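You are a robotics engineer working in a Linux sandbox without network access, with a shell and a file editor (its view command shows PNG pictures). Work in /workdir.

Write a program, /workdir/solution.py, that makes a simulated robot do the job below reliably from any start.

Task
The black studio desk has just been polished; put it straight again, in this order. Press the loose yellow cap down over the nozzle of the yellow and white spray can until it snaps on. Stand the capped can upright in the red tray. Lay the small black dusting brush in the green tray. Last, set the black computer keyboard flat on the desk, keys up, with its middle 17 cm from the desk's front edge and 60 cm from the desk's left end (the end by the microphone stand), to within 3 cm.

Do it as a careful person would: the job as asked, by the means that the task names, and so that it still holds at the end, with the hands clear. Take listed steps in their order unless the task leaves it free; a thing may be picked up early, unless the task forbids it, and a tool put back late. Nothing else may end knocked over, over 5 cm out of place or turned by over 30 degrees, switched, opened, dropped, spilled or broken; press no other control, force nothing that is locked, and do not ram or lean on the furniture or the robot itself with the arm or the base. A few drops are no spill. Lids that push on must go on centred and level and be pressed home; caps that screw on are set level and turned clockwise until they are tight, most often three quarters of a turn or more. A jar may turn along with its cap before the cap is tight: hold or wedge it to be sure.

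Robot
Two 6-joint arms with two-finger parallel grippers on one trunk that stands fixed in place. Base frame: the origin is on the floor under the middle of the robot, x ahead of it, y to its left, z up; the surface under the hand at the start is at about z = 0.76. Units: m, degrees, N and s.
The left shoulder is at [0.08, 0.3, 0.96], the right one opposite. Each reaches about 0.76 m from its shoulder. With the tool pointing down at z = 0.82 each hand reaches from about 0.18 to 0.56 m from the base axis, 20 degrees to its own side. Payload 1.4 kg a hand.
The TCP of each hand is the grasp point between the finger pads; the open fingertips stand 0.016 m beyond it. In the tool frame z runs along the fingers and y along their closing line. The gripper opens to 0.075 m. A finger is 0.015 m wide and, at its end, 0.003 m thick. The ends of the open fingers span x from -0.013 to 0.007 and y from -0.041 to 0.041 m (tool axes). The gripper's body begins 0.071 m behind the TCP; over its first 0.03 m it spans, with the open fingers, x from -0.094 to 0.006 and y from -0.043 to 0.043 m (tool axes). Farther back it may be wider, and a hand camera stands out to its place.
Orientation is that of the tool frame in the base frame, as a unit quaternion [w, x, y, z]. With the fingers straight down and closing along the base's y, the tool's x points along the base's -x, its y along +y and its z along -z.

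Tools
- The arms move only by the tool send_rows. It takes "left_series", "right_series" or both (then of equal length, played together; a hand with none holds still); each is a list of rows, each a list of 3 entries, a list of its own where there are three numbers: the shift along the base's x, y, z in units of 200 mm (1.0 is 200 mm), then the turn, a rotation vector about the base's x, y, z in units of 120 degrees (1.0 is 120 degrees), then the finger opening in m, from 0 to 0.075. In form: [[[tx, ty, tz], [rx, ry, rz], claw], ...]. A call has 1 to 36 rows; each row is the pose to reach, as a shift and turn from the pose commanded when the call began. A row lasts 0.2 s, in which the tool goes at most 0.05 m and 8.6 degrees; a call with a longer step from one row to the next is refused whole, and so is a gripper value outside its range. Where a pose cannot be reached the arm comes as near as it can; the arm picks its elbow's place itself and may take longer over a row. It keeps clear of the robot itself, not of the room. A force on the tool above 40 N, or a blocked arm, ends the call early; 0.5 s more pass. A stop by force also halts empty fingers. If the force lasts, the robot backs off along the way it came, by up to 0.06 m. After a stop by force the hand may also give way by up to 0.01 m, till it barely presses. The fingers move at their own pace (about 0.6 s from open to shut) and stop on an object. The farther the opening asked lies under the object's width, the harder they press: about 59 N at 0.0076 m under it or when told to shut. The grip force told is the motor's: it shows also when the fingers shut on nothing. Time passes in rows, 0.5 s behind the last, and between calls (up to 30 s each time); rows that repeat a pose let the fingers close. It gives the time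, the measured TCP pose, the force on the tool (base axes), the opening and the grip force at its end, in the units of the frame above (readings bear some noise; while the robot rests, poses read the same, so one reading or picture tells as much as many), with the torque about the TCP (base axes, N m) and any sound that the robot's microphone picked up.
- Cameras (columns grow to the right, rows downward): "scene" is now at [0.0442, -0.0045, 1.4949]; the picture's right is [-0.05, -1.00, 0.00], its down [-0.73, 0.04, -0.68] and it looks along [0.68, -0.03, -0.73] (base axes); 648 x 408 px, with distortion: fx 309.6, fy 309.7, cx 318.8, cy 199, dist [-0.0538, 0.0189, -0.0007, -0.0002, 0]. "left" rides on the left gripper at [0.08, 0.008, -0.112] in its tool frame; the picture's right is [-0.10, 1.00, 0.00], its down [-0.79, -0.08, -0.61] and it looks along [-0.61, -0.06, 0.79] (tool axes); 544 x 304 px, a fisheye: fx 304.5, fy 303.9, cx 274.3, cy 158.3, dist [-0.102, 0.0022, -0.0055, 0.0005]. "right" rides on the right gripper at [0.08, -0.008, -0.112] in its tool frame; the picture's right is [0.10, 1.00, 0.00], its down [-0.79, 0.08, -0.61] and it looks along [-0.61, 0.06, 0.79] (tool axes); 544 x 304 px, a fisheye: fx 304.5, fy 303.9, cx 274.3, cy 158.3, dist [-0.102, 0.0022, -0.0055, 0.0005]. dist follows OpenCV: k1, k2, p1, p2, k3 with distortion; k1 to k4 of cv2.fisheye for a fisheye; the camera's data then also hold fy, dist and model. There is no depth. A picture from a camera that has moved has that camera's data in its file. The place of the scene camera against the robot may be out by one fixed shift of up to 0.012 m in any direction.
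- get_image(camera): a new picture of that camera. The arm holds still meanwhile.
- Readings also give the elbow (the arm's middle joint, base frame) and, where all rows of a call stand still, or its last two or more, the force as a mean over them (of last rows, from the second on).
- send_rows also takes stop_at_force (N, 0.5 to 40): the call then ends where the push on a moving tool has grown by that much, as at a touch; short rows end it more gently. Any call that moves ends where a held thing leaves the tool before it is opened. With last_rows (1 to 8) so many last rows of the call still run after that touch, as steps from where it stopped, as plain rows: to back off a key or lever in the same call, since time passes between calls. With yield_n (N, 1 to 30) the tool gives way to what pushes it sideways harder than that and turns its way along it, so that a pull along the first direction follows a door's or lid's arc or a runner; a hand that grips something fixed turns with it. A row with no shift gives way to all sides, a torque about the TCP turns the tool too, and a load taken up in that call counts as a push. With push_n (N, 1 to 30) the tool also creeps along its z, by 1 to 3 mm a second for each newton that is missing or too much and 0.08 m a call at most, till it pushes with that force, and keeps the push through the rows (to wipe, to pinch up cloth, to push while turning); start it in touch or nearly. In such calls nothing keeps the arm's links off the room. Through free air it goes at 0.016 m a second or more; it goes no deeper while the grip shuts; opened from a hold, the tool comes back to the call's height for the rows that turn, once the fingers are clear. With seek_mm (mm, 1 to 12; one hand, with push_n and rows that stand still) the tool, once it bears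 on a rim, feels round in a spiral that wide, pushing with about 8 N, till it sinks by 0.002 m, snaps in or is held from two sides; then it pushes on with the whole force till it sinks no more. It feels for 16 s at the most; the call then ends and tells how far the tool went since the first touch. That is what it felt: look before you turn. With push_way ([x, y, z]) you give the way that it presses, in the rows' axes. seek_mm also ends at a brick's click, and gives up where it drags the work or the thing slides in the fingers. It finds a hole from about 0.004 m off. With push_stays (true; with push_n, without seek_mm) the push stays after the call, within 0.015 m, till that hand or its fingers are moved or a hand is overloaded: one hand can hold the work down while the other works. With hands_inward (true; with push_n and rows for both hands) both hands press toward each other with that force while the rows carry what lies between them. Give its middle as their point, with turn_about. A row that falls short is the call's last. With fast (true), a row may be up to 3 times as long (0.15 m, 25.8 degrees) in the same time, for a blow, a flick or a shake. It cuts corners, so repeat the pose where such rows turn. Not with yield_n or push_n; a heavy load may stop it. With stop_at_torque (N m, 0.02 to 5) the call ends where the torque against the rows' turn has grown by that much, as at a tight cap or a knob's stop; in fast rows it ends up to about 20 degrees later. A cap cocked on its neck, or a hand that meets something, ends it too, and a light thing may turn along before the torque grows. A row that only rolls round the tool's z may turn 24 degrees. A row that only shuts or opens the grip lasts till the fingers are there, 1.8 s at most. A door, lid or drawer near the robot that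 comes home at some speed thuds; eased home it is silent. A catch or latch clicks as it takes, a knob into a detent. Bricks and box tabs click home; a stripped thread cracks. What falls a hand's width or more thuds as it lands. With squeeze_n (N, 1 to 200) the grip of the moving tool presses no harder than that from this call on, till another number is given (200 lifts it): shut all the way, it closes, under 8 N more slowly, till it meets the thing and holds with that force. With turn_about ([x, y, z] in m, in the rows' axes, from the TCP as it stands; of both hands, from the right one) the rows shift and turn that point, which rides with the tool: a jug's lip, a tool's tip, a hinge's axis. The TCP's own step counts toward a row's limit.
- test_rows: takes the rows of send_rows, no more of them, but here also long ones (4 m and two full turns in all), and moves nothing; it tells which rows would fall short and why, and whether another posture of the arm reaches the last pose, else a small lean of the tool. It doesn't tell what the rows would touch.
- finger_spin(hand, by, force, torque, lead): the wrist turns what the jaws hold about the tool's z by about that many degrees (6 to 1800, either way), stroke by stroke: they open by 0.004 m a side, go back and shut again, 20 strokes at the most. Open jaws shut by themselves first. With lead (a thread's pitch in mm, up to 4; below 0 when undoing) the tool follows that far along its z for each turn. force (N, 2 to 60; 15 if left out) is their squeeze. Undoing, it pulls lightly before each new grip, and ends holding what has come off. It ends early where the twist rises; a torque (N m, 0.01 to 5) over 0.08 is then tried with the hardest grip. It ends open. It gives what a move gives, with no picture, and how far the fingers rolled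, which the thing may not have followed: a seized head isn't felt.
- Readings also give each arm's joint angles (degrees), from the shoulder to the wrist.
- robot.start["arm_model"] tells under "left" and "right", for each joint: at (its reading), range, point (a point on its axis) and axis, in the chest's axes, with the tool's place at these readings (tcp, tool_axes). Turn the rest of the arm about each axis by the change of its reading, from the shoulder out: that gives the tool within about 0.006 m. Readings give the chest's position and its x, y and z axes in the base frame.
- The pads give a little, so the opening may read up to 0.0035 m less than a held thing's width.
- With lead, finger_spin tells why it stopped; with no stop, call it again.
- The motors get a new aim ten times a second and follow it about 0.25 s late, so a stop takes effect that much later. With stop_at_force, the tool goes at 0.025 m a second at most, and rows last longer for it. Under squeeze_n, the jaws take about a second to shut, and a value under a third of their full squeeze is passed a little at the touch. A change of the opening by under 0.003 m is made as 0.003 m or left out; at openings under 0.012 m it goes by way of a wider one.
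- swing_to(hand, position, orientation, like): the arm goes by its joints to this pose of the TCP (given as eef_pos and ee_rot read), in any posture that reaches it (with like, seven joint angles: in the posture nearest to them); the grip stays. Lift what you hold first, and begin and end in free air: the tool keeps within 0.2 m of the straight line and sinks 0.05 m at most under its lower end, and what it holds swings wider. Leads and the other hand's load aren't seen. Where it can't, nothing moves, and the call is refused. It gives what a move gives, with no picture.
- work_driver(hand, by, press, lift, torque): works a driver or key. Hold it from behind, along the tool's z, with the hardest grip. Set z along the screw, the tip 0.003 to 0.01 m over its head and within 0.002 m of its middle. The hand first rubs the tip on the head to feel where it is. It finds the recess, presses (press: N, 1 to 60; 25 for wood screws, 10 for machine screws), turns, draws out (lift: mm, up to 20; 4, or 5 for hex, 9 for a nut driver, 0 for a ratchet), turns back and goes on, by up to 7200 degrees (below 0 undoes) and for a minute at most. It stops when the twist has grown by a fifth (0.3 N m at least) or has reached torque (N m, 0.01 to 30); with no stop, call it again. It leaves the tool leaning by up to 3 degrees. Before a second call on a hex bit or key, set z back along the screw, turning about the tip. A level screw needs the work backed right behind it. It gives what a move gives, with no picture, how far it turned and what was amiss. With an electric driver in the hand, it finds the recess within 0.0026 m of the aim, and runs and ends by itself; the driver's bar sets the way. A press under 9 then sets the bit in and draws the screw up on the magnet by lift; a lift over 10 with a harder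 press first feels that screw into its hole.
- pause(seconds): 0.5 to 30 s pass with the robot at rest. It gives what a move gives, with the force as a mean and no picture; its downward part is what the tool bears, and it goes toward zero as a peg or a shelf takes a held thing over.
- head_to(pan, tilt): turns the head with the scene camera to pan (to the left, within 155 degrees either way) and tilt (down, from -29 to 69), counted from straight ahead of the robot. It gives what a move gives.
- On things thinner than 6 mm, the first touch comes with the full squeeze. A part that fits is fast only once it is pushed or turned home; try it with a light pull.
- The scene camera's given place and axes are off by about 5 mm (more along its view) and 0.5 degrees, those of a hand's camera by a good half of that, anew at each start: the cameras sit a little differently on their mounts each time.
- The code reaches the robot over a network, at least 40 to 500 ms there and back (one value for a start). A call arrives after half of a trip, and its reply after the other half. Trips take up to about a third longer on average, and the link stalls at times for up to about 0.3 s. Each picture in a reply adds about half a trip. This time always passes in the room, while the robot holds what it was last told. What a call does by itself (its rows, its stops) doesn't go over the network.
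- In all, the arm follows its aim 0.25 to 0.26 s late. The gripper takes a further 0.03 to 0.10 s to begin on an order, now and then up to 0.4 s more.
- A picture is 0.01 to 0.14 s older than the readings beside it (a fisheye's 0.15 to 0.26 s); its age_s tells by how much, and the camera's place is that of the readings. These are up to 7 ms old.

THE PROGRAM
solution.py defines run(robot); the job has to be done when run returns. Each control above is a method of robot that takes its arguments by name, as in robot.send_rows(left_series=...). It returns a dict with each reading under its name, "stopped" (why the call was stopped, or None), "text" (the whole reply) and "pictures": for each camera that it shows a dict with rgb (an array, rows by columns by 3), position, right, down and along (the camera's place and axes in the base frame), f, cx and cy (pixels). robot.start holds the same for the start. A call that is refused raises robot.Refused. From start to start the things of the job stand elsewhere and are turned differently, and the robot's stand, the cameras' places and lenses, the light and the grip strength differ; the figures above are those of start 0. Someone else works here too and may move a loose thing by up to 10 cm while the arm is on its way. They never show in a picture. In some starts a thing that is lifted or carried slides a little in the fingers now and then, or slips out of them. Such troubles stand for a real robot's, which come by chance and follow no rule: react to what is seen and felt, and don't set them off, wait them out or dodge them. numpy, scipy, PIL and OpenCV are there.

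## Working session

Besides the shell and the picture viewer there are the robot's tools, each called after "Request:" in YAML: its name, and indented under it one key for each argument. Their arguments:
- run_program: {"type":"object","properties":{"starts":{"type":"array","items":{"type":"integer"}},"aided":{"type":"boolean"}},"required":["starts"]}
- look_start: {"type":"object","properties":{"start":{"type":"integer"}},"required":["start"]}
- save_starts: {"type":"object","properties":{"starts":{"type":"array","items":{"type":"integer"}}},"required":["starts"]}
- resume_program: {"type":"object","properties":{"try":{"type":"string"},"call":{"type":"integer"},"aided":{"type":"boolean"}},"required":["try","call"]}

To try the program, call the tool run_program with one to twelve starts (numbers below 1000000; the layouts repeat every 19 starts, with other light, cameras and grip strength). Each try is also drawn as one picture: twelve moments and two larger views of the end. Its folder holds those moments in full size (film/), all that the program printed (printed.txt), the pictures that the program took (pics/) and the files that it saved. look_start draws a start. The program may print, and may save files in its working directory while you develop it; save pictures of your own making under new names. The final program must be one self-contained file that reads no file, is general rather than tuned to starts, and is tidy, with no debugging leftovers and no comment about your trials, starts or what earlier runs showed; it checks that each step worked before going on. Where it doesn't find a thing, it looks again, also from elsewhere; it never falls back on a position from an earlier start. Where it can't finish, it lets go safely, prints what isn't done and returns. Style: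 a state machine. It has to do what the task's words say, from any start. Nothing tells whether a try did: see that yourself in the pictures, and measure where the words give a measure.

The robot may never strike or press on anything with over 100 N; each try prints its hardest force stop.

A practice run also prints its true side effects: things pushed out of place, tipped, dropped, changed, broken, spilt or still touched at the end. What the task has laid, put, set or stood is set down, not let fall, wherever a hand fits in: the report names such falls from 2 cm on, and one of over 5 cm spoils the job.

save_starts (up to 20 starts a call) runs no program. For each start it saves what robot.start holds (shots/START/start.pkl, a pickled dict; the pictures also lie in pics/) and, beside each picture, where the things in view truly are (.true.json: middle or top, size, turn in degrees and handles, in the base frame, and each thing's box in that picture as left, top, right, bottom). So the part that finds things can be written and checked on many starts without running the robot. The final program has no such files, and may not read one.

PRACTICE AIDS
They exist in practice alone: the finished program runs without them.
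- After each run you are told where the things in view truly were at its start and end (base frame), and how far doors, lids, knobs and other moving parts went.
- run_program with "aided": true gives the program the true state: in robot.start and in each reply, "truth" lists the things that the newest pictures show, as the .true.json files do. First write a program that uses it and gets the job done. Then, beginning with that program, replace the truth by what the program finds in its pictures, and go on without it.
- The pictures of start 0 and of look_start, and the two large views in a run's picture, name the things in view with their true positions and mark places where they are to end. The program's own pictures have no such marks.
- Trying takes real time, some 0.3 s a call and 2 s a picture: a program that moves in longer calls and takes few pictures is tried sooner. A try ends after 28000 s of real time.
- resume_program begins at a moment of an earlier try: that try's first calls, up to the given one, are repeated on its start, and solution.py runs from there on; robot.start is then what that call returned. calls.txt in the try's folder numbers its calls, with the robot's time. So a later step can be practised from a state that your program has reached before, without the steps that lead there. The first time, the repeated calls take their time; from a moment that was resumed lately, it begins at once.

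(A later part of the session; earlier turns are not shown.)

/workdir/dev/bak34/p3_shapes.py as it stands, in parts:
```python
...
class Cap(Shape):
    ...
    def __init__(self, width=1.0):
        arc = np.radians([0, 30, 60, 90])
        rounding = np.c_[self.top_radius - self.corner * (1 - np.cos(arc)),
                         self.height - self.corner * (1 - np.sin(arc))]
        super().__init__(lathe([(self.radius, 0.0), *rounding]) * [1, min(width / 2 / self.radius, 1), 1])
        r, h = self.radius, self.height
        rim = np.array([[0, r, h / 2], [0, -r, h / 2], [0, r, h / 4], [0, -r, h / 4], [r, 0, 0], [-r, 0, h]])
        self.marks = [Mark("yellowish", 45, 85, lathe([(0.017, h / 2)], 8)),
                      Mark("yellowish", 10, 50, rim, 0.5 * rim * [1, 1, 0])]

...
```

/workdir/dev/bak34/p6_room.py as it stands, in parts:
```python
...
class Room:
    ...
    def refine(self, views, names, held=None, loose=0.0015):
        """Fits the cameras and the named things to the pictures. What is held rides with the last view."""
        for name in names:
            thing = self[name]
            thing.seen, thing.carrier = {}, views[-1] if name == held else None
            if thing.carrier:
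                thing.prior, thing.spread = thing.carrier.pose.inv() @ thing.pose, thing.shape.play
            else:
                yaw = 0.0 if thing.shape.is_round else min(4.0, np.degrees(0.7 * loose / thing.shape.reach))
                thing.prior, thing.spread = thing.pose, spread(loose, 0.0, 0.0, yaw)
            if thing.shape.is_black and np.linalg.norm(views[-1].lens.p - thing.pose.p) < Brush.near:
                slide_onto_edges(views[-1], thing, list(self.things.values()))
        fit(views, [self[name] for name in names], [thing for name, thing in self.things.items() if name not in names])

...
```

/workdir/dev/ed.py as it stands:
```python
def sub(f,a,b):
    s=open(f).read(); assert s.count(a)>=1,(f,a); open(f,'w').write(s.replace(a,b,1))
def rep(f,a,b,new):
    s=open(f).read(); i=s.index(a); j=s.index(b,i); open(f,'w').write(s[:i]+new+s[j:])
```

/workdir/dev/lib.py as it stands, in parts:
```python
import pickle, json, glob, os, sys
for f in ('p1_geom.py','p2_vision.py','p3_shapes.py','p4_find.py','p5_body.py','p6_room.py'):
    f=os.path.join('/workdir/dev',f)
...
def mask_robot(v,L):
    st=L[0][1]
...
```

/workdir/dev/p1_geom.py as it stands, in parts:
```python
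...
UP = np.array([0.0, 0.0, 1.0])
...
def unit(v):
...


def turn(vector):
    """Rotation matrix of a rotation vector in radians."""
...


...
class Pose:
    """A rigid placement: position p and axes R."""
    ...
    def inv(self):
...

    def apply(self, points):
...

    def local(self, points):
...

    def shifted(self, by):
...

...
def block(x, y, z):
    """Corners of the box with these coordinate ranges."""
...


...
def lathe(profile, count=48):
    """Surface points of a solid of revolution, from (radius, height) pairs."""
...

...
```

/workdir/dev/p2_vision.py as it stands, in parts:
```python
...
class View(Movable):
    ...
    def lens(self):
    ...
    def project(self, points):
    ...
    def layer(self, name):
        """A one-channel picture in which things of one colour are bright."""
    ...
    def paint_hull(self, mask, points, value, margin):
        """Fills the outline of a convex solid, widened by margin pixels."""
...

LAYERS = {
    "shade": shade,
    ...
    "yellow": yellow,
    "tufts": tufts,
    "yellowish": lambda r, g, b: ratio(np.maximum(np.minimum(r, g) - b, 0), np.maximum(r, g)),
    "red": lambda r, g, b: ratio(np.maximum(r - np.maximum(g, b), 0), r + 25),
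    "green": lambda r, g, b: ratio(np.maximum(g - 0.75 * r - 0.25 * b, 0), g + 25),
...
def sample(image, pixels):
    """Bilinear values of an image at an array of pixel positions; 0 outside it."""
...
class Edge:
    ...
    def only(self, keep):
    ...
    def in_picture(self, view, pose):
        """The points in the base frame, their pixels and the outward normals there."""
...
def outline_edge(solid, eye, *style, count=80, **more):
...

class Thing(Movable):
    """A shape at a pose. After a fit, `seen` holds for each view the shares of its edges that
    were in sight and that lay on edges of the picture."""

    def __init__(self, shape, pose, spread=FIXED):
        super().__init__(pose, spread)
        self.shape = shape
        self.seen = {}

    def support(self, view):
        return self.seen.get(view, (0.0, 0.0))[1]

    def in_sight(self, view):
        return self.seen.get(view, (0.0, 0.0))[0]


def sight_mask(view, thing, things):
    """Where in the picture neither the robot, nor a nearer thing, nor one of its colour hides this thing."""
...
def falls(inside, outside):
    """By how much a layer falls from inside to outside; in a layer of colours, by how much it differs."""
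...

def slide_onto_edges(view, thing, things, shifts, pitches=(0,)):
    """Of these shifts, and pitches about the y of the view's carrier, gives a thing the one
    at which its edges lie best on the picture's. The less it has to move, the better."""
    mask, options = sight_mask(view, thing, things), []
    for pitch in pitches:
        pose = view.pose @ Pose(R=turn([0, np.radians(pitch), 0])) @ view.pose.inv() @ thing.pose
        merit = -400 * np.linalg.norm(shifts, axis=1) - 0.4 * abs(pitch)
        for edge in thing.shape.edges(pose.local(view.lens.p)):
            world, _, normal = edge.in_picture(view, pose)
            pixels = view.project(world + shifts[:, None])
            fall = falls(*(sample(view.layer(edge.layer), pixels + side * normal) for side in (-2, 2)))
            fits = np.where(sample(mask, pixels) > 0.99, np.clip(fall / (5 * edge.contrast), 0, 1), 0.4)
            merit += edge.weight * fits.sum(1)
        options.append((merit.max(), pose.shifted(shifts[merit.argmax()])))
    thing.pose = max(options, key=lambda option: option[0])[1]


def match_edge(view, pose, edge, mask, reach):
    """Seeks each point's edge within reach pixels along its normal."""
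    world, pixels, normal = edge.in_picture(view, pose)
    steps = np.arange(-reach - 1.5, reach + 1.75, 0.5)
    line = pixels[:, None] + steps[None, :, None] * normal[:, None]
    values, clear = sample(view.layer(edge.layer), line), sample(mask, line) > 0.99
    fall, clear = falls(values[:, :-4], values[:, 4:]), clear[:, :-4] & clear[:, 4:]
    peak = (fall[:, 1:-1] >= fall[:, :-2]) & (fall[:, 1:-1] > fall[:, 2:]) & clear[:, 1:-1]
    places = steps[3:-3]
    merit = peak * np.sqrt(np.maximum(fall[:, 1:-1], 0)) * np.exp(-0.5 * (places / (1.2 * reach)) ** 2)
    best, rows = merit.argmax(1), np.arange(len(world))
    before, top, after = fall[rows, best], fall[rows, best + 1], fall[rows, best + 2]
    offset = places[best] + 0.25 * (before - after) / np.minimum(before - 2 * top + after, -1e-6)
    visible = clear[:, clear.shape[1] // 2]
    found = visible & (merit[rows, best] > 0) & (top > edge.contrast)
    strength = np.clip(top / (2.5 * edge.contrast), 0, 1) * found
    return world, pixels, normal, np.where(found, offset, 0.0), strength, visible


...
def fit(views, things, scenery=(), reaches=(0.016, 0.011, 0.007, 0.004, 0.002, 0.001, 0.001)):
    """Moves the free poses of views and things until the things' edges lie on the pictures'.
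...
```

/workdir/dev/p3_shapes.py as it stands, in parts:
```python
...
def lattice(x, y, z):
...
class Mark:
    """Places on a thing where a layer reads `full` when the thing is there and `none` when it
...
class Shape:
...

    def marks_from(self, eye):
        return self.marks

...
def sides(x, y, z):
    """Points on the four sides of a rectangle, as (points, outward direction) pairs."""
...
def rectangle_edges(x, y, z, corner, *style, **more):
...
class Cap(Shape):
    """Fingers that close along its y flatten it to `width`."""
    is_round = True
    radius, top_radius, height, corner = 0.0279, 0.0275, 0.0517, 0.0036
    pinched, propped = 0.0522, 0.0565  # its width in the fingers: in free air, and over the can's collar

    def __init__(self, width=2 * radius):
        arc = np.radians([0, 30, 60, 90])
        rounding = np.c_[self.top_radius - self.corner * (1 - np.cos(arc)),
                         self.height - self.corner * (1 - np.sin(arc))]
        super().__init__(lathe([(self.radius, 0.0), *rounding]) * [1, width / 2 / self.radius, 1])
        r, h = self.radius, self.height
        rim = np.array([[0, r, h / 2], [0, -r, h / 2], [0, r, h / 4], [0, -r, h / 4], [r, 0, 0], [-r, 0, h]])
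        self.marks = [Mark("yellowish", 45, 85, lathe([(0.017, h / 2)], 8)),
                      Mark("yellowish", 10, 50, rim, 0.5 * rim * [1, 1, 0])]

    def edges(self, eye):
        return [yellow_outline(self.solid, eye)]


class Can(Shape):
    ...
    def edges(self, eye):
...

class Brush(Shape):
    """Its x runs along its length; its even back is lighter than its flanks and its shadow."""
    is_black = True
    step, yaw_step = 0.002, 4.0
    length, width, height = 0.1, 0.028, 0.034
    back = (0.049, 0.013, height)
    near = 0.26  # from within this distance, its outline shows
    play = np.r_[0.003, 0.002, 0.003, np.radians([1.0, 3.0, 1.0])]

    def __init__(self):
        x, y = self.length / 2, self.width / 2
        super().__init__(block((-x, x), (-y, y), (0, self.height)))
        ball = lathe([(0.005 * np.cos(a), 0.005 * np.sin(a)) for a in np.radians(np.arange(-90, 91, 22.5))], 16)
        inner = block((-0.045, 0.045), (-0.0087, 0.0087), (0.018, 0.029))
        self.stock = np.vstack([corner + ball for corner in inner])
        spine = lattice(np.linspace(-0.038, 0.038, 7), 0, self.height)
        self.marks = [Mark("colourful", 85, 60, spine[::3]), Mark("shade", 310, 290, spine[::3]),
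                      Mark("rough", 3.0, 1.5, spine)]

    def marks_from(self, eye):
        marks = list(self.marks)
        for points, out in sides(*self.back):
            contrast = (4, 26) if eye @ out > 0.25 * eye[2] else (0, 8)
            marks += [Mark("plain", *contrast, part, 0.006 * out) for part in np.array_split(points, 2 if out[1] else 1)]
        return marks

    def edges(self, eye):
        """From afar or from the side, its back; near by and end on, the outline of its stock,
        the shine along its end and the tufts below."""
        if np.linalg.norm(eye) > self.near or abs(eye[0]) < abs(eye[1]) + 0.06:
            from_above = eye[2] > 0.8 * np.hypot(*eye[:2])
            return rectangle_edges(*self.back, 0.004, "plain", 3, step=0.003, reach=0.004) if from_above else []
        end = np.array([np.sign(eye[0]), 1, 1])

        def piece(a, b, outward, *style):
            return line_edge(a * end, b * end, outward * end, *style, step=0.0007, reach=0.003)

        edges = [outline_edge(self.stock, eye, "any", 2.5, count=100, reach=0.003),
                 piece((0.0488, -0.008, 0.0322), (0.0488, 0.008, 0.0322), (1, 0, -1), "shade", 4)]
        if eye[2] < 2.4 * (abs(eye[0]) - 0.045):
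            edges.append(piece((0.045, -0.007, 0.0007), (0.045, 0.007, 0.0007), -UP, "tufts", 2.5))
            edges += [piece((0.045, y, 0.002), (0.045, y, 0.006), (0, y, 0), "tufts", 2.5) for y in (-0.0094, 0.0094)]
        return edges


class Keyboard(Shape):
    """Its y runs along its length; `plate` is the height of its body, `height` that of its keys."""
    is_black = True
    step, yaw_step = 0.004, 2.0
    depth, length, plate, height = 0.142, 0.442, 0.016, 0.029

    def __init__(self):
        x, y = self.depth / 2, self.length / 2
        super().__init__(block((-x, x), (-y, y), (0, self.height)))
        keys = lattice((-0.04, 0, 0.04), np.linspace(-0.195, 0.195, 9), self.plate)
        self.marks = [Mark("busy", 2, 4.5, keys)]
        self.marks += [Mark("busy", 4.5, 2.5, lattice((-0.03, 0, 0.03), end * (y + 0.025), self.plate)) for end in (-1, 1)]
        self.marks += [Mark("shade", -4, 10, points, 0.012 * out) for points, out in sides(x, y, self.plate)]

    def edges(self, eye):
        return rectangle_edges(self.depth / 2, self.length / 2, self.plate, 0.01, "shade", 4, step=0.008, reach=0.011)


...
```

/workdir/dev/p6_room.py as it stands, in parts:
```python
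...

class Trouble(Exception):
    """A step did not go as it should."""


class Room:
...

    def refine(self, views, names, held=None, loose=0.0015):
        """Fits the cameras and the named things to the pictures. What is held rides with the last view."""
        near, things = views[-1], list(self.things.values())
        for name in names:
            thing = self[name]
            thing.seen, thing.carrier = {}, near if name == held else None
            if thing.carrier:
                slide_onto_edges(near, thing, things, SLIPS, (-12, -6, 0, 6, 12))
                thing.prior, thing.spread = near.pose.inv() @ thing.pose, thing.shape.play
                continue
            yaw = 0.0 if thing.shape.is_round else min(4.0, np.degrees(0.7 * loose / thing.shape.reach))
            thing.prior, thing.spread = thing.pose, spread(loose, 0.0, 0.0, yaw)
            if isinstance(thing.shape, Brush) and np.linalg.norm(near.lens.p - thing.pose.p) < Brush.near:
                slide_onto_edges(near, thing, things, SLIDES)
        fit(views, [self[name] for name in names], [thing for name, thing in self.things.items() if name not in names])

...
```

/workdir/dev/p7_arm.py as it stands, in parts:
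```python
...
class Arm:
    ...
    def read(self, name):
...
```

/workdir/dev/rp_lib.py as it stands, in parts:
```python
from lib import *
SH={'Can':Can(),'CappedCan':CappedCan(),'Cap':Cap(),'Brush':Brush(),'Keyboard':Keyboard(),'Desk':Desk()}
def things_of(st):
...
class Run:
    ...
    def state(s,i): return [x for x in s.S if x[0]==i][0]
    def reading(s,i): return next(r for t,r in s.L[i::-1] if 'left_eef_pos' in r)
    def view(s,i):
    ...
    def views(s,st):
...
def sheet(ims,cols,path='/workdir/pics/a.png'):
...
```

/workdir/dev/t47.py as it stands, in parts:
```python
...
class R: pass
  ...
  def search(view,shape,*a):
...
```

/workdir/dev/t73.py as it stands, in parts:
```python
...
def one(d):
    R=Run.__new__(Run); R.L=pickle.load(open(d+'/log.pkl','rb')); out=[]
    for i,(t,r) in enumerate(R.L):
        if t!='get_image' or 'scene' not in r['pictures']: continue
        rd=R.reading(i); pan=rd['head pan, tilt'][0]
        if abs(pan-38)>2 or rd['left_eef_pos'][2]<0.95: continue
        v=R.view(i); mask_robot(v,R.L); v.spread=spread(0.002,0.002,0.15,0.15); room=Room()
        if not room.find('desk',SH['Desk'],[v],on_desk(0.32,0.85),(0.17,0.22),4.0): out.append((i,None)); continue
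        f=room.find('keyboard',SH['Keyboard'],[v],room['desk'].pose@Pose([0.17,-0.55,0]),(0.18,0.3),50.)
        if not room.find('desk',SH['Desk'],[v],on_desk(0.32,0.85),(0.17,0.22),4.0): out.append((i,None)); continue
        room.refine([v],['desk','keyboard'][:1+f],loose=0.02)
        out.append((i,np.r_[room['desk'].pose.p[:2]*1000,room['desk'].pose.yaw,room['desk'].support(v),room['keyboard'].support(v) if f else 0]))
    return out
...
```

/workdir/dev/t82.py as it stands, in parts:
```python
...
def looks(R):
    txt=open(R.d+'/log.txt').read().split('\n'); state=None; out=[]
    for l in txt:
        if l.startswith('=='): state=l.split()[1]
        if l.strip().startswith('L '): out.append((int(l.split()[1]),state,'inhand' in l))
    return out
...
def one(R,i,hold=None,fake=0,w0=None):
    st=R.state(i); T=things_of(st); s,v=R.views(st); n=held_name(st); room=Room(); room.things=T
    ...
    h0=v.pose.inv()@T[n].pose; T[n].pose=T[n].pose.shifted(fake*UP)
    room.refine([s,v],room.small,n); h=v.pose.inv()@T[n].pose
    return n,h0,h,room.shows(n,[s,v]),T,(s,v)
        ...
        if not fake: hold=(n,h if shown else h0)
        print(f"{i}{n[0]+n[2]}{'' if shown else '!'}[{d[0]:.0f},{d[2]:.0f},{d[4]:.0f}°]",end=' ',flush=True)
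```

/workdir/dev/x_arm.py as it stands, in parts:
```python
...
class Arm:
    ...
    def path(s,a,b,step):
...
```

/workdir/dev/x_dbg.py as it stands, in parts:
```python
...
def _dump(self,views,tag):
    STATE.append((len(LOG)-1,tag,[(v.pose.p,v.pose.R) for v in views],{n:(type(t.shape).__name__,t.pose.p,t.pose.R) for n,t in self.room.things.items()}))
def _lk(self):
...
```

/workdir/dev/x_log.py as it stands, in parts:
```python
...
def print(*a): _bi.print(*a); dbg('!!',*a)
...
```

```bash
cd /workdir/dev; cp bak34/p6_room.py bak34/p2_vision.py .; cat > e_tmp.py <<'E'
from ed import *
rep('p2_vision.py','def slide_onto_edges','def match_edge','''def best_shift(view, shape, pose, mask, shifts):
    """The shift of a pose at which the shape's edges lie best on the picture's, the shorter
    the better. Returns about how many of their points do so, and the shifted pose."""
    merit = -400 * np.linalg.norm(shifts, axis=1)
    for edge in shape.edges(pose.local(view.lens.p)):
        world, _, normal = edge.in_picture(view, pose)
        pixels = view.project(world + shifts[:, None])
        fall = falls(*(sample(view.layer(edge.layer), pixels + side * normal) for side in (-2, 2)))
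        fits = np.where(sample(mask, pixels) > 0.99, np.clip(fall / (5 * edge.contrast), 0, 1), 0.4)
        merit += edge.weight * fits.sum(1)
    return merit.max(), pose.shifted(shifts[merit.argmax()])


''')
rep('p6_room.py','            if thing.shape.is_black and np.linalg.norm(views[-1]','        fit(views, [self[name]','''            if isinstance(thing.shape, Brush) and np.linalg.norm(views[-1].lens.p - thing.pose.p) < Brush.near:
                mask = sight_mask(views[-1], thing, self.things.values())
                _, thing.pose = best_shift(views[-1], thing.shape, thing.pose, mask, LEVEL_SHIFTS)
''')
sub('p6_room.py','    def refine(self','''    def follow_slide(self, name, view):
        """Where a held thing's edges show plainly that it has slid or swung in the fingers, follows it."""
        thing = self[name]
        mask = sight_mask(view, thing, self.things.values())
        stayed, _ = best_shift(view, thing.shape, thing.pose, mask, SLIDES[np.abs(SLIDES).max(1) < 0.004])
        options = [(stayed + 10, thing.pose)]
        for pitch in (-14, -7, 0, 7, 14):
            swung = view.pose @ Pose(R=turn([0, np.radians(pitch), 0])) @ view.pose.inv() @ thing.pose
            merit, pose = best_shift(view, thing.shape, swung, mask, SLIDES)
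            options.append((merit - 0.4 * abs(pitch), pose))
        self.gain = max(option[0] for option in options[1:]) - stayed
        _, thing.pose = max(options, key=lambda option: option[0])

    def refine(self''')
sub('p6_room.py','\n\n\nclass Trouble','''
LEVEL_SHIFTS = lattice(np.arange(-12, 13), np.arange(-12, 13), 0) * 0.001  # by which the brush is sought,
SLIDES = lattice(np.arange(-4, 5), np.arange(-4, 5), np.arange(-18, 5)) * 0.0015  # and a thing in the fingers


class Trouble''')
sub('t82.py',"    room.refine([s,v]","    room.gain=0\n    if not(n=='cap' and v.reading['right_grip_width']>0.0533): room.follow_slide(n,v)\n    one.gain=room.gain\n    room.refine([s,v]")
sub('t82.py',"{d[4]:.0f}°]","{d[4]:.0f}°]g{one.gain:.0f}")
E
python e_tmp.py;  ulimit -v 3000000; time timeout 550 python t82.py 0 034_start64 034_start57 034_start59 034_start68 034_start69 034_start72 034_start74 | sed 's/-0\([],°]\)/0\1/g'; timeout 550 python t82.py 0.02 034_start57 034_start59 034_start68 034_start69 034_start72 034_start74 | sed 's/-0\([],°]\)/0\1/g'
```

```text
034_start64 30cn[0,0,0°]g0 34cn[1,0,-1°]g0 67cp[-2,4,-1°]g0 71cp[0,-1,0°]g0 74cp[0,0,0°]g0 77cp[0,0,0°]g0 81cp[1,-1,2°]g0 95cp[0,-1,0°]g0 98cn[0,0,0°]g0 103cn[-1,0,0°]g0 106cn[-1,0,0°]g0 109cn[0,0,0°]g0 146bu[7,21,0°]g51 150bu[2,-4,2°]g0 153bu[-1,1,-3°]g0 156bu[0,0,0°]g0 159bu[0,0,0°]g0 167bu[0,-1,3°]g1 172bu[0,-2,0°]g0 175bu[0,1,0°]g0 178bu[0,0,0°]g0 186bu[1,-1,0°]g0 191bu[0,0,0°]g0 194bu[0,1,1°]g0 197bu[-1,-1,-1°]g0 207bu[0,0,0°]g0 223bu[-1,2,-3°]g5 226bu[0,0,0°]g0 229bu[0,0,0°]g0 232bu[0,0,0°]g0 241bu[-3,-2,0°]g0 246bu[2,1,1°]g0 249bu[2,-1,2°]g0 256bu[0,0,0°]g0 259bu[1,0,1°]g0 
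034_start57 32cn[0,0,0°]g0 36cn[1,0,0°]g0 71cp[-1,2,0°]g1 75cp[1,-2,-1°]g0 78cp[1,4,-2°]g0 81cp[0,2,-1°]g0 87cp[0,0,-1°]g0 101cp[5,6,1°]g0 104cn[0,0,0°]g0 109cn[-3,0,-1°]g0 112cn[-1,0,0°]g0 115cn[0,0,0°]g0 148bu[0,0,0°]g0 152bu[0,0,0°]g0 158bu[1,-2,0°]g0 
034_start59 31cn[0,0,0°]g0 35cn[0,0,0°]g0 69cp[-1,3,-1°]g0 73cp[0,-1,-1°]g0 77cp[0,0,0°]g0 80cp[0,0,0°]g0 84cp[0,0,-1°]g0 98cp[0,-1,0°]g0 101cn[0,0,0°]g0 106cn[-1,0,0°]g0 110cn[0,0,0°]g0 144bu[0,0,0°]g0 148bu[-1,1,-1°]g0 151bu[0,0,0°]g0 
034_start68 32cn[0,0,0°]g0 36cn[-1,0,-1°]g0 70cp[-1,2,-1°]g0 74cp[0,-1,0°]g0 78cp[0,0,0°]g0 81cp[0,0,0°]g0 85cp[0,0,0°]g0 99cp[0,0,0°]g0 102cn[0,0,0°]g0 107cn[-2,0,-1°]g0 110cn[0,0,0°]g0 113cn[0,0,0°]g0 145bu[0,0,0°]g0 149bu[-2,3,-2°]g2 152bu[0,0,0°]g0 
034_start69 33cn[0,0,0°]g0 37cn[1,-1,1°]g0 72cp[-2,4,-1°]g4 76cp[0,-1,0°]g0 79cp[0,0,0°]g0 84cp[0,-1,1°]g0 92cp[0,0,-1°]g0 106cp[0,-1,0°]g0 109cn[1,0,0°]g0 114cn[-2,0,-1°]g0 125cn[0,0,0°]g0 129cn[0,0,0°]g0 132cn[0,0,0°]g0 165bu[0,0,0°]g0 169bu[0,2,-2°]g1 172bu[0,0,0°]g0 
034_start72 30cn[0,0,0°]g0 34cn[1,0,1°]g0 71cp[-1,2,-1°]g6 75cp[0,-1,0°]g4 78cp[0,0,0°]g3 81cp[0,-1,1°]g0 85cp[0,0,-1°]g0 101cp[0,-1,0°]g0 104cn[0,0,0°]g0 109cn[-1,0,0°]g0 114cn[0,0,0°]g0 158bu[0,0,0°]g0 162bu[0,-3,0°]g0 165bu[0,0,0°]g0 168bu[0,0,0°]g0 171bu[0,4,1°]g0 
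034_start74 32cn[0,0,0°]g0 36cn[1,0,0°]g0 69cp[-1,2,0°]g0 73cp[0,0,0°]g0 76cp[0,0,0°]g0 80cp[0,0,0°]g0 88cp[0,1,-1°]g0 100cp[0,-1,0°]g0 103cn[0,0,0°]g0 108cn[-1,0,0°]g0 112cn[0,0,0°]g0 145bu[0,0,0°]g0 149bu[0,1,-1°]g2 152bu[0,-1,0°]g0 155bu[0,0,0°]g0 
034_start57 32cn[-10,-13,1°]g10 36cn[0,0,0°]g10 71cp[-1,2,0°]g17 75cp[-1,2,-1°]g17 78cp[-2,2,-3°]g0 81cp[-1,2,-2°]g0 87cp[-2,3,-2°]g0 101cp[-2,3,-2°]g0 104cn[0,0,0°]g25 109cn[-1,1,0°]g26 112cn[-1,0,0°]g25 115cn[0,0,0°]g26 148bu[0,0,0°]g51 152bu[0,0,0°]g46 158bu[0,0,0°]g44 
034_start59 31cn[0,0,0°]g13 35cn[-4,-8,1°]g8 69cp[-1,3,-1°]g17 73cp[-1,3,-1°]g16 77cp[-1,2,-1°]g16 80cp[-1,-1,-4°]g0 84cp[-1,-1,-4°]g0 98cp[-1,-1,-4°]g0 101cn[0,0,0°]g19 106cn[-1,0,0°]g21 110cn[0,0,0°]g20 144bu[0,0,0°]g58 148bu[0,0,0°]g58 151bu[0,0,0°]g61 
034_start68 32cn[0,0,0°]g10 36cn[0,0,0°]g12 70cp[-1,2,-1°]g17 74cp[-1,2,-1°]g16 78cp[-1,-1,-4°]g0 81cp[-1,-1,-4°]g0 85cp[-1,-1,-4°]g0 99cp[-1,-1,-5°]g0 102cn[0,0,0°]g22 107cn[-1,0,0°]g19 110cn[-1,0,0°]g20 113cn[-1,0,0°]g19 145bu[0,0,0°]g44 149bu[0,0,0°]g53 152bu[0,0,0°]g50 
034_start69 33cn[0,0,0°]g13 37cn[0,0,0°]g11 72cp[-2,4,-1°]g17 76cp[-1,3,-1°]g14 79cp[-2,4,-1°]g17 84cp[-1,1,-3°]g0 92cp[-2,0,-4°]g0 106cp[-2,-1,-5°]g0 109cn[1,0,0°]g21 114cn[-1,0,0°]g23 125cn[-1,0,0°]g23 129cn[-1,0,0°]g24 132cn[-1,0,0°]g22 165bu[0,0,0°]g59 169bu[0,0,0°]g53 172bu[0,0,0°]g59 
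034_start72 30cn[-1,0,0°]g11 34cn[-4,-8,1°]g7 71cp[-3,2,-10°]g18 75cp[-2,0,-9°]g17 78cp[-2,0,-10°]g16 81cp[0,-2,-3°]g0 85cp[0,-3,-4°]g0 101cp![0,-4,-4°]g0 104cn[0,0,0°]g21 109cn[-1,0,0°]g21 114cn[0,0,0°]g20 158bu[0,0,0°]g53 162bu[0,0,0°]g46 165bu[0,0,0°]g54 168bu[0,0,0°]g56 171bu[0,1,1°]g60 
034_start74 32cn[-10,-13,1°]g7 36cn[-6,-8,1°]g9 69cp[-1,2,0°]g18 73cp[-1,2,0°]g16 76cp[-1,2,0°]g18 80cp[-1,0,-2°]g0 88cp[-1,-1,-3°]g0 100cp![-7,-14,-1°]g0 103cn[0,0,0°]g21 108cn[-1,0,0°]g21 112cn[-1,0,0°]g21 145bu[0,0,0°]g57 149bu[0,0,0°]g60 152bu[0,0,0°]g55 155bu[0,0,0°]g56 
real	0m32.193s
user	0m31.950s
sys	0m1.571s
```

```bash
cd /workdir/dev; cat > e_tmp.py <<'E'
from ed import *
sub('p6_room.py',"        self.gain = max(option[0] for option in options[1:]) - stayed\n","")
sub('p6_room.py',"stayed + 10","stayed + 8")
rep('p3_shapes.py','class Brush(Shape)','    def marks_from(self, eye):\n        marks = list','''class Brush(Shape):
    """Its x runs along its length; `roll` is the turn about it from standing on its tufts."""
    is_black = True
    near = 0.26  # from within this distance, the outline of its stock shows
    play = np.r_[0.003, 0.002, 0.003, np.radians([1.0, 3.0, 1.0])]

    def __init__(self, roll):
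        ball = lathe([(0.005 * np.cos(a), 0.005 * np.sin(a)) for a in np.radians(np.arange(-90, 91, 22.5))], 16)
        stock = np.vstack([corner + ball for corner in block((-0.045, 0.045), (-0.0087, 0.0087), (0.018, 0.029))])
        tufts = block((-0.045, 0.045), (-0.0094, 0.0094), (0.0005, 0.013))
        rolled = turn([np.radians(roll), 0, 0])
        _, self.width, self.height = np.abs(rolled @ [0.1, 0.028, 0.034])
        self.stock, self.tufts = ((part - 0.017 * UP) @ rolled.T + self.height / 2 * UP for part in (stock, tufts))
        self.roll = roll
        super().__init__(block((-0.05, 0.05), (-self.width / 2, self.width / 2), (0, self.height)))

    def stock_outline(self, eye):
        return outline_edge(self.stock, eye, "any", 2.5, count=100, reach=0.003)


class UprightBrush(Brush):
    """Its even back is lighter than its flanks and its shadow."""
    step, yaw_step = 0.002, 4.0
    back = (0.049, 0.013, 0.034)

    def __init__(self):
        super().__init__(0)
        spine = lattice(np.linspace(-0.038, 0.038, 7), 0, self.height)
        self.marks = [Mark("colourful", 85, 60, spine[::3]), Mark("shade", 310, 290, spine[::3]),
                      Mark("rough", 3.0, 1.5, spine)]

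''')
sub('p3_shapes.py','edges = [outline_edge(self.stock, eye, "any", 2.5, count=100, reach=0.003),\n                 piece','edges = [self.stock_outline(eye),\n                 piece')
sub('p3_shapes.py','class Keyboard(Shape)','''class ToppledBrush(Brush):
    """On its side or on its back, it shows its sandy tufts."""
    step, yaw_step = 0.003, 6.0

    def marks_from(self, eye):
        outline = unhidden(outline_edge(self.tufts, eye, "tufts", 0, count=30), self.stock, eye)
        rim = np.round(outline.points * [1, 1, 100], 3) / [1, 1, 100]
        middle = lattice(np.linspace(-0.035, 0.035, 6), self.tufts[:, 1].mean(), self.tufts[:, 2].max())
        stock = unhidden(outline_edge(self.stock, eye, "tufts", 0, count=30), self.tufts, eye)
        return [Mark("tufts", 16, 26, middle)]

    def edges(self, eye):
        edges = [unhidden(outline_edge(self.tufts, eye, "tufts", 4, count=60, reach=0.008), self.stock, eye)]
        if np.linalg.norm(eye) < self.near:
            edges.append(unhidden(self.stock_outline(eye), self.tufts, eye))
        return edges


class Keyboard(Shape)''')
sub('p2_vision.py','class Thing(Movable)','''def unhidden(edge, box, eye):
    """The part of an edge that a box does not hide from the eye."""
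    rays = edge.points[:, None] + np.linspace(0.002, 0.05, 17)[:, None] * unit(eye - edge.points)[:, None]
    return edge.only(~((rays > box.min(0)) & (rays < box.max(0))).all(2).any(1))


class Thing(Movable)''')
sub('rp_lib.py',"'Brush':Brush()","'Brush':UprightBrush(),'UprightBrush':UprightBrush(),'ToppledBrush':ToppledBrush(90)")
E
python e_tmp.py; cat > t83.py <<'E'
from rp_lib import *
R=Run('034_start76'); ims=[]
P=np.array([0.39,-0.223,0.774])
for i,k in ((209,0),(209,1),(219,1)):
    st=R.state(i); v=R.views(st)[k]; h=36 if k==0 else 75
    c=v.project(P); x0=int(c[0]-h); y0=max(int(c[1]-h),0)
    r,g,b=np.moveaxis(v.rgb,-1,0)
    w=cv2.GaussianBlur(60*np.log((r+8)/(b+8)),(0,0),0.8)
    d=cv2.GaussianBlur(r-b,(0,0),0.8)
    for lay,s in ((w,5),(cv2.morphologyEx(w,cv2.MORPH_CLOSE,np.ones((7,7))),5),(d,2.5),(cv2.morphologyEx(d,cv2.MORPH_CLOSE,np.ones((7,7))),2.5)):
        im=np.clip(lay[y0:y0+2*h,x0:x0+2*h]*s,0,255).astype(np.uint8)
        ims.append(cv2.resize(np.dstack([im]*3),(260,260),interpolation=cv2.INTER_NEAREST))
        print(i,k,np.percentile(lay[y0:y0+2*h,x0:x0+2*h],[5,50,80,97]).round(1))
sheet(ims,4)
E
python t83.py
```

```text
209 0 [-14.8  11.2  16.2  42.7]
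209 0 [-14.   12.4  17.5  43.4]
209 0 [-19.1   9.8  11.8  43.9]
209 0 [-18.6  10.6  12.2  44.7]
209 1 [-11.8   8.5  14.8  76.3]
209 1 [-10.8   9.2  15.6  78.5]
209 1 [-14.4   9.8  12.8  75.7]
209 1 [-13.9  10.6  13.2  76.2]
219 1 [-5.6 10.8 16.  41.5]
219 1 [-4.4 11.3 16.6 47.2]
219 1 [-2.8 10.4 13.3 67.3]
219 1 [-2.3 11.  13.8 69.8]
```

View /workdir/pics/a.png

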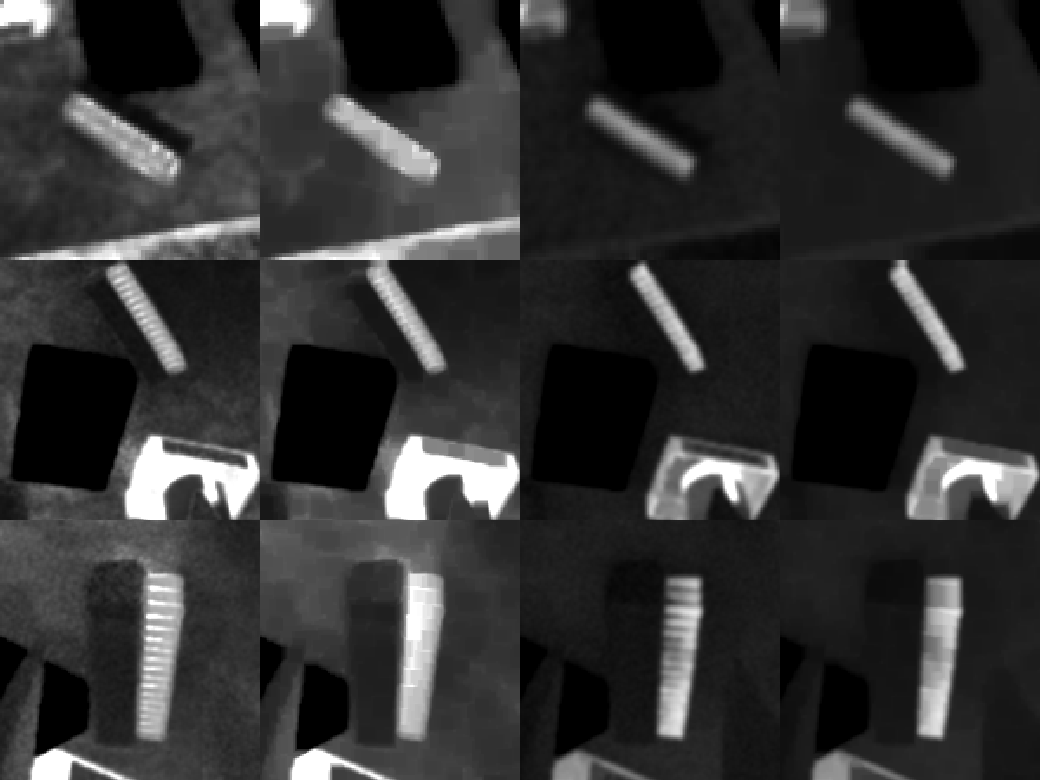

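```bash
cd /workdir/dev; cat > e_tmp.py <<'E'
from ed import *
rep('p3_shapes.py','    def stock_outline(self, eye)','    def edges(self, eye):\n        """From afar','''    def stock_outline(self, eye):
        return outline_edge(self.stock, eye, "any", 2.5, count=100, reach=0.003)

    def stock_marks(self, eye):
        """The stock's top is even, and lighter than its flanks and its shadow."""
        middle, half = self.stock.mean(0) * [0, 1, 0], np.ptp(self.stock[:, 1]) / 2 - 0.0007
        spine = middle + lattice(np.linspace(-0.038, 0.038, 7), 0, self.height)
        marks = [Mark("colourful", 85, 60, spine[::3]), Mark("shade", 310, 290, spine[::3]), Mark("rough", 3.0, 1.5, spine)]
        for points, out in sides(0.049, half, self.height):
            contrast = (4, 26) if eye @ out > 0.25 * eye[2] else (0, 8)
            if out @ middle > -0.001:
                marks += [Mark("plain", *contrast, middle + part, 0.006 * out)
                          for part in np.array_split(points, 2 if out[1] else 1)]
        return marks


class UprightBrush(Brush):
    step, yaw_step = 0.002, 4.0
    marks_from = Brush.stock_marks

''')
sub('p3_shapes.py','rectangle_edges(*self.back, 0.004','rectangle_edges(0.049, 0.013, self.height, 0.004')
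rep('p3_shapes.py','    def marks_from(self, eye):\n        outline = unhidden','class Keyboard','''    def marks_from(self, eye):
        low, high = self.tufts.min(0), self.tufts.max(0)
        flanks = (high - low)[2] * eye / eye[2] * [1, eye[1] * self.stock[:, 1].mean() < 0.0001, 0]
        middle, half = ((low + high + flanks) / 2) * [1, 1, 0], (high - low + np.abs(flanks))[:2] / 2
        marks = [Mark("sandy", 6, 20, middle + points, 0.011 * out) for points, out in sides(*half, high[2])]
        return marks + (self.stock_marks(eye) if abs(self.roll) == 90 else [])

    def edges(self, eye):
        edges = [unhidden(outline_edge(self.tufts, eye, "sandy", 5, count=60, reach=0.008), self.stock, eye)]
        if np.linalg.norm(eye) < self.near:
            edges.append(unhidden(self.stock_outline(eye), self.tufts, eye))
        return edges


''')
sub('p2_vision.py','''LAYERS = {''','''def sandy(r, g, b):
    return cv2.morphologyEx(cv2.GaussianBlur(r - b, (0, 0), 0.8), cv2.MORPH_CLOSE, np.ones((5, 5)))


LAYERS = {''')
sub('p2_vision.py','''    "tufts": tufts,\n''','''    "tufts": tufts,\n    "sandy": sandy,\n''')
sub('rp_lib.py',"Brush':UprightBrush(),'UprightBrush':UprightBrush()","Brush':UprightBrush(0),'UprightBrush':UprightBrush(0)")
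E
python e_tmp.py; cat > t84.py <<'E'
from rp_lib import *
import time
VAR=[UprightBrush(0),ToppledBrush(90),ToppledBrush(-90),ToppledBrush(180)]
def matches(v,T,mid):
    mask=v.free.copy()
    for n,o in T.items():
        if n!='brush':
            for part in o.shape.parts: v.paint_hull(mask,o.pose.apply(part),0,1)
    out=[]
    for sh in VAR:
        t=time.time(); m=search(v,sh,mask,mid.p,(0.165,0.32),np.arange(-90,90,sh.yaw_step)); m.t=time.time()-t; out.append(m)
    return out
def fmt(ms): return ' | '.join(f"{m.merit:.2f} {m.pose.p[0]*1e3:.0f},{m.pose.p[1]*1e3:.0f},{m.pose.yaw:.0f} {m.t:.1f}s" for m in ms)
if __name__=='__main__':
  for a in sys.argv[1:]:
    run,i=a.split(':'); R=Run(run); st=R.state(int(i)); T=things_of(st); mid=T['desk'].pose@Pose([0.18,-1.03,0])
    for v in R.views(st): print(a,v.name,fmt(matches(v,T,mid)),flush=True)
E
ulimit -v 3000000; python t84.py 034_start76:{170,187,204,209,214,146,150}
```

```text
034_start76:170 scene 0.76 633,-115,14 0.7s | 0.87 394,-222,42 0.6s | 0.78 646,-110,-6 0.5s | 0.85 382,-210,42 0.2s
034_start76:170 right 0.83 394,-227,34 0.7s | 0.84 394,-222,42 0.5s | 0.67 322,-171,-60 0.5s | 0.78 379,-213,36 0.3s
034_start76:187 scene 0.76 641,-111,14 0.7s | 0.83 397,-222,36 0.5s | 0.73 646,-113,0 0.5s | 0.89 382,-210,42 0.3s
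034_start76:187 right 0.88 390,-229,34 0.7s | 0.85 391,-219,42 0.5s | 0.67 391,-304,-48 0.5s | 0.82 379,-213,36 0.3s
034_start76:204 scene 0.76 635,-106,-2 0.7s | 0.81 400,-221,30 0.5s | 0.72 634,-109,-6 0.5s | 0.84 385,-209,36 0.3s
034_start76:204 right 0.82 394,-226,34 0.7s | 0.82 394,-218,36 0.5s | 0.68 376,-287,-78 0.5s | 0.81 382,-212,36 0.3s
034_start76:209 scene 0.76 633,-114,14 0.7s | 0.82 397,-221,36 0.6s | 0.71 649,-109,-6 0.6s | 0.89 382,-209,42 0.3s
034_start76:209 right 0.80 617,-300,-2 0.7s | 0.89 391,-218,42 0.6s | 0.74 325,-188,-60 0.5s | 0.87 379,-218,42 0.3s
034_start76:214 scene 0.80 338,-180,-14 0.7s | 0.69 340,-170,-42 0.5s | 0.64 472,8,-24 0.5s | 0.66 382,-254,-48 0.3s
034_start76:214 right 0.82 396,-222,38 0.7s | 0.84 397,-221,48 0.6s | 0.80 403,-227,42 0.6s | 0.80 379,-209,42 0.3s
034_start76:146 scene 0.75 641,-111,14 0.7s | 0.65 583,-186,6 0.6s | 0.69 640,-119,12 0.6s | 0.55 535,-448,66 0.3sTraceback (most recent call last):
  File "/workdir/dev/t84.py", line 17, in <module>
    for v in R.views(st): print(a,v.name,fmt(matches(v,T,mid)),flush=True)
                                             ~~~~~~~^^^^^^^^^
  File "/workdir/dev/t84.py", line 11, in matches
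    t=time.time(); m=search(v,sh,mask,mid.p,(0.165,0.32),np.arange(-90,90,sh.yaw_step)); m.t=time.time()-t; out.append(m)
                     ~~~~~~^^^^^^^^^^^^^^^^^^^^^^^^^^^^^^^^^^^^^^^^^^^^^^^^^^^^^^^^^^^^
  File "/workdir/dev/p4_find.py", line 18, in search
    return max((search_tile(view, shape, mask, middle + offset, reach / tiles, yaws) for offset in lattice(x, y, 0)),
               key=lambda match: match.merit)
  File "/workdir/dev/p4_find.py", line 18, in <genexpr>
    return max((search_tile(view, shape, mask, middle + offset, reach / tiles, yaws) for offset in lattice(x, y, 0)),
                ~~~~~~~~~~~^^^^^^^^^^^^^^^^^^^^^^^^^^^^^^^^^^^^^^^^^^^^^^^^^^^^^^^^^
  File "/workdir/dev/p4_find.py", line 49, in search_tile
    value, clear = value - other, clear * also
                   ~~~~~~^~~~~~~
ValueError: operands could not be broadcast together with shapes (57,55) (0,55) 
```

```bash
cd /workdir/dev; cp bak34/p3_shapes.py .; cat > e_tmp.py <<'E'
from ed import *
sub('p3_shapes.py','''0.0517, 0.0036

    def __init__(self, width=1.0):''','''0.0517, 0.0036
    pinched, propped = 0.0522, 0.0565  # its width in the fingers: in free air, and over the can's collar

    def __init__(self, width=2 * radius):''')
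sub('p3_shapes.py','min(width / 2 / self.radius, 1)','width / 2 / self.radius')
rep('p3_shapes.py','class Brush(Shape)','    def marks_from(self, eye):\n        marks = list','''class Brush(Shape):
    """Its x runs along its length; `roll` is its turn about that from standing on its tufts."""
    is_black = True
    near = 0.26  # from within this distance, the outline of its stock shows
    play = np.r_[0.003, 0.002, 0.003, np.radians([1.0, 3.0, 1.0])]

    def __init__(self, roll):
        ball = lathe([(0.005 * np.cos(a), 0.005 * np.sin(a)) for a in np.radians(np.arange(-90, 91, 22.5))], 16)
        stock = np.vstack([corner + ball for corner in block((-0.045, 0.045), (-0.0087, 0.0087), (0.018, 0.029))])
        tufts = block((-0.045, 0.045), (-0.0094, 0.0094), (0.0005, 0.013))
        self.roll, rolled = roll, turn([np.radians(roll), 0, 0])
        _, self.width, self.height = np.abs(rolled @ [0.1, 0.028, 0.034])
        self.stock, self.tufts = ((part - 0.017 * UP) @ rolled.T + self.height / 2 * UP for part in (stock, tufts))
        super().__init__(block((-0.05, 0.05), (-self.width / 2, self.width / 2), (0, self.height)))

    def stock_outline(self, eye):
        return outline_edge(self.stock, eye, "any", 2.5, count=100, reach=0.003)

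    def edges(self, eye):
        edges = [unhidden(outline_edge(self.tufts, eye, "sandy", 4, count=50, reach=0.004), self.stock, eye)]
        return edges + [unhidden(self.stock_outline(eye), self.tufts, eye)] * (np.linalg.norm(eye) < self.near)


class UprightBrush(Brush):
    """Its even back is lighter than its flanks and its shadow."""
    step, yaw_step = 0.002, 4.0
    back = (0.049, 0.013, 0.034)

    def __init__(self):
        super().__init__(0)
        spine = lattice(np.linspace(-0.038, 0.038, 7), 0, self.height)
        self.marks = [Mark("colourful", 85, 60, spine[::3]), Mark("shade", 310, 290, spine[::3]),
                      Mark("rough", 3.0, 1.5, spine)]

''')
sub('p3_shapes.py','edges = [outline_edge(self.stock, eye, "any", 2.5, count=100, reach=0.003),\n                 piece','edges = [self.stock_outline(eye),\n                 piece')
sub('p3_shapes.py','class Keyboard(Shape)','''class Tufts(Shape):
    """What shows from afar of a brush that has fallen on its side or on its back: a sandy bar."""
    is_black = True
    yaw_step = 4.0
    width, height = 0.015, 0.028

    def __init__(self):
        super().__init__(block((-0.045, 0.045), (-self.width / 2, self.width / 2), (0, self.height)))
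        self.bar = block((-0.045, 0.045), (-self.width / 2, self.width / 2), (0.014, self.height))
        self.marks = [Mark("sandy", 12, 28, lattice(np.linspace(0.005, 0.035, 4) * end, 0.01 * side, 0.022),
                           (0, 0.02 * side, 0)) for end in (-1, 1) for side in (-1, 1)]
        self.marks += [Mark("sandy", 12, 28, lattice(0.05 * end, (-0.002, 0.002), 0.022), (0.026 * end, 0, 0))
                       for end in (-1, 1)]

    def edges(self, eye):
        return [outline_edge(self.bar, eye, "sandy", 4, count=50)]


class Keyboard(Shape)''')
sub('rp_lib.py',"Brush':UprightBrush(0),'UprightBrush':UprightBrush(0),'ToppledBrush':ToppledBrush(90)","Brush':UprightBrush(),'UprightBrush':UprightBrush(),'Tufts':Tufts(),'Brush90':Brush(90),'Brush-90':Brush(-90),'Brush180':Brush(180)")
sub('t84.py',"VAR=[UprightBrush(0),ToppledBrush(90),ToppledBrush(-90),ToppledBrush(180)]","VAR=[UprightBrush(),Tufts()]")
sub('x_dbg.py',"(type(t.shape).__name__,","(type(t.shape).__name__+(str(t.shape.roll) if type(t.shape) is Brush else ''),")
E
python e_tmp.py; ulimit -v 3000000; python t84.py 034_start76:{170,187,204,209,214,146,150}; cat > t85.py <<'E'
# Tufts false positives over all survey-type views with an upright brush
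from t84 import *
sh=Tufts()
for d in sorted(glob.glob('/workdir/runs/03[34]*')):
    name=os.path.basename(d)
    if name=='034_start76': continue
    R=Run(name); st=R.S[0]; T=things_of(st); mid=T['desk'].pose@Pose([0.18,-1.03,0]); out=[]
    for v in R.views(st):
        mask=v.free.copy()
        for n,o in T.items():
            if n!='brush':
                for part in o.shape.parts: v.paint_hull(mask,o.pose.apply(part),0,1)
        m=search(v,sh,mask,mid.p,(0.165,0.32),np.arange(-90,90,sh.yaw_step)); out.append(f"{m.merit:.2f} d{np.linalg.norm(m.pose.p-T['brush'].pose.p)*1e3:.0f}")
    print(name[2]+name[9:],*out,end=' | ',flush=True)
E
python t85.py
```

```text
034_start76:170 scene 0.76 633,-115,14 0.9s | 0.90 382,-213,46 0.3s
034_start76:170 right 0.83 394,-227,34 0.7s | 0.94 388,-210,46 0.3s
034_start76:187 scene 0.76 641,-111,14 0.6s | 0.90 382,-216,38 0.3s
034_start76:187 right 0.88 390,-229,34 0.7s | 0.94 391,-207,46 0.4s
034_start76:204 scene 0.76 635,-106,-2 0.7s | 0.90 382,-215,38 0.3s
034_start76:204 right 0.82 394,-226,34 0.7s | 0.94 388,-209,42 0.3s
034_start76:209 scene 0.76 633,-114,14 0.6s | 1.00 382,-212,46 0.3s
034_start76:209 right 0.80 617,-300,-2 0.6s | 0.94 391,-209,46 0.3s
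034_start76:214 scene 0.80 338,-180,-14 0.6s | 0.64 376,-209,38 0.3s
034_start76:214 right 0.82 396,-222,38 0.7s | 0.90 391,-203,38 0.3s
034_start76:146 scene 0.75 641,-111,14 0.7s | 0.74 538,-126,74 0.3s
034_start76:146 right 0.73 450,-109,38 0.7s | 0.54 322,-325,-26 0.3s
034_start76:150 scene 0.81 575,-441,2 0.7s | 0.74 541,-126,78 0.3s
034_start76:150 right 0.78 336,-203,38 0.7s | 0.64 322,-279,78 0.3s
355 0.58 d144 0.62 d142 | 357 0.61 d180 0.58 d111 | 358 0.63 d121 0.62 d243 | 360 0.62 d281 0.66 d243 | 361 0.63 d185 0.65 d209 | 362 0.62 d124 0.63 d199 | 363 0.62 d229 0.58 d250 | 364 0.67 d271 0.74 d164 | 365 0.62 d130 0.66 d223 | 366 0.58 d187 0.70 d117 | 367 0.53 d224 0.59 d215 | 373 0.58 d226 0.58 d197 | 448 0.55 d239 0.58 d185 | 457 0.58 d178 0.60 d92 | 459 0.61 d48 0.62 d222 | 464 0.67 d273 0.74 d160 | 468 0.63 d212 0.68 d184 | 469 0.58 d256 0.58 d231 | 470 0.61 d215 0.65 d194 | 471 0.58 d207 0.65 d219 | 472 0.63 d160 0.60 d226 | 474 0.67 d264 0.58 d210 | 475 0.63 d171 0.58 d151 | 
```

```bash
cd /workdir/dev; ulimit -v 3000000; cat > t86.py <<'E'
# upright merits, true and best false, in the survey views before take_brush
from t84 import *
sh=UprightBrush()
for d in sorted(glob.glob('/workdir/runs/03[34]*')):
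    name=os.path.basename(d)
    R=Run(name); st=R.S[0]; T=things_of(st); mid=T['desk'].pose@Pose([0.18,-1.03,0]); out=[]
    txt=open(d+'/log.txt').read().split('\n'); k=[int(l.split()[2]) for l in txt if l.startswith('== take_brush')]
    cases=[(v,T) for v in R.views(st)]
    if k:
        i=max(j for j in range(k[0]) if R.L[j][0]=='get_image'); st2=[s for s in R.S if s[0]>i][0]; v=R.view(i); s0=R.views(st2)[0]
        v.pose=v.told@(s0.told.inv()@s0.pose); mask_robot(v,R.L); cases.append((v,things_of(st2)))
    for v,T in cases:
        mask=v.free.copy()
        for n,o in T.items():
            if n!='brush':
                for part in o.shape.parts: v.paint_hull(mask,o.pose.apply(part),0,1)
        b=T['brush']; m=search(v,sh,mask,b.pose.p,0.012,b.pose.yaw+np.arange(-8,9,4))
        v.paint_hull(mask,b.pose.apply(b.shape.solid),0,3)
        f=search(v,sh,mask,mid.p,(0.165,0.32),np.arange(-90,90,sh.yaw_step)); out.append(f"{m.merit:.2f}/{f.merit:.2f}".replace('0.','.'))
    print(name[2]+name[9:],*out,end=' | ',flush=True)
E
python t86.py
```

```text
355 .71/.75 .87/.78 .97/.77 | 357 .97/.77 .91/.77 .95/.78 | 358 .87/.80 .63/.79 .93/.80 | 360 .91/.76 .72/.79 .97/.74 | 361 .81/.72 .43/.80 .90/.78 | 362 1.00/.81 .76/.81 1.00/.80 | 363 1.00/.74 .83/.78 1.00/.76 | 364 .81/.74 .82/.82 .92/.80 | 365 .89/.78 .56/.82 .96/.83 | 366 .84/.74 .84/.84 1.00/.77 | 367 .95/.74 .74/.81 .95/.78 | 373 .98/.76 .82/.82 .96/.81 | 448 .96/.74 .71/.80 .99/.74 | 457 .97/.78 .81/.78 .96/.79 | 459 .61/.78 .59/.78 .96/.77 | 464 .78/.71 .87/.83 .93/.77 | 468 1.00/.79 .95/.83 .99/.78 | 469 .97/.78 .62/.82 .98/.79 | 470 .93/.77 .75/.81 | 471 .95/.80 .64/.78 .97/.74 | 472 .65/.75 .54/.83 .91/.74 | 474 .78/.72 .93/.79 .96/.79 | 475 .96/.85 .95/.81 .99/.82 | 476 .99/.81 .89/.83 .98/.77 | 
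```

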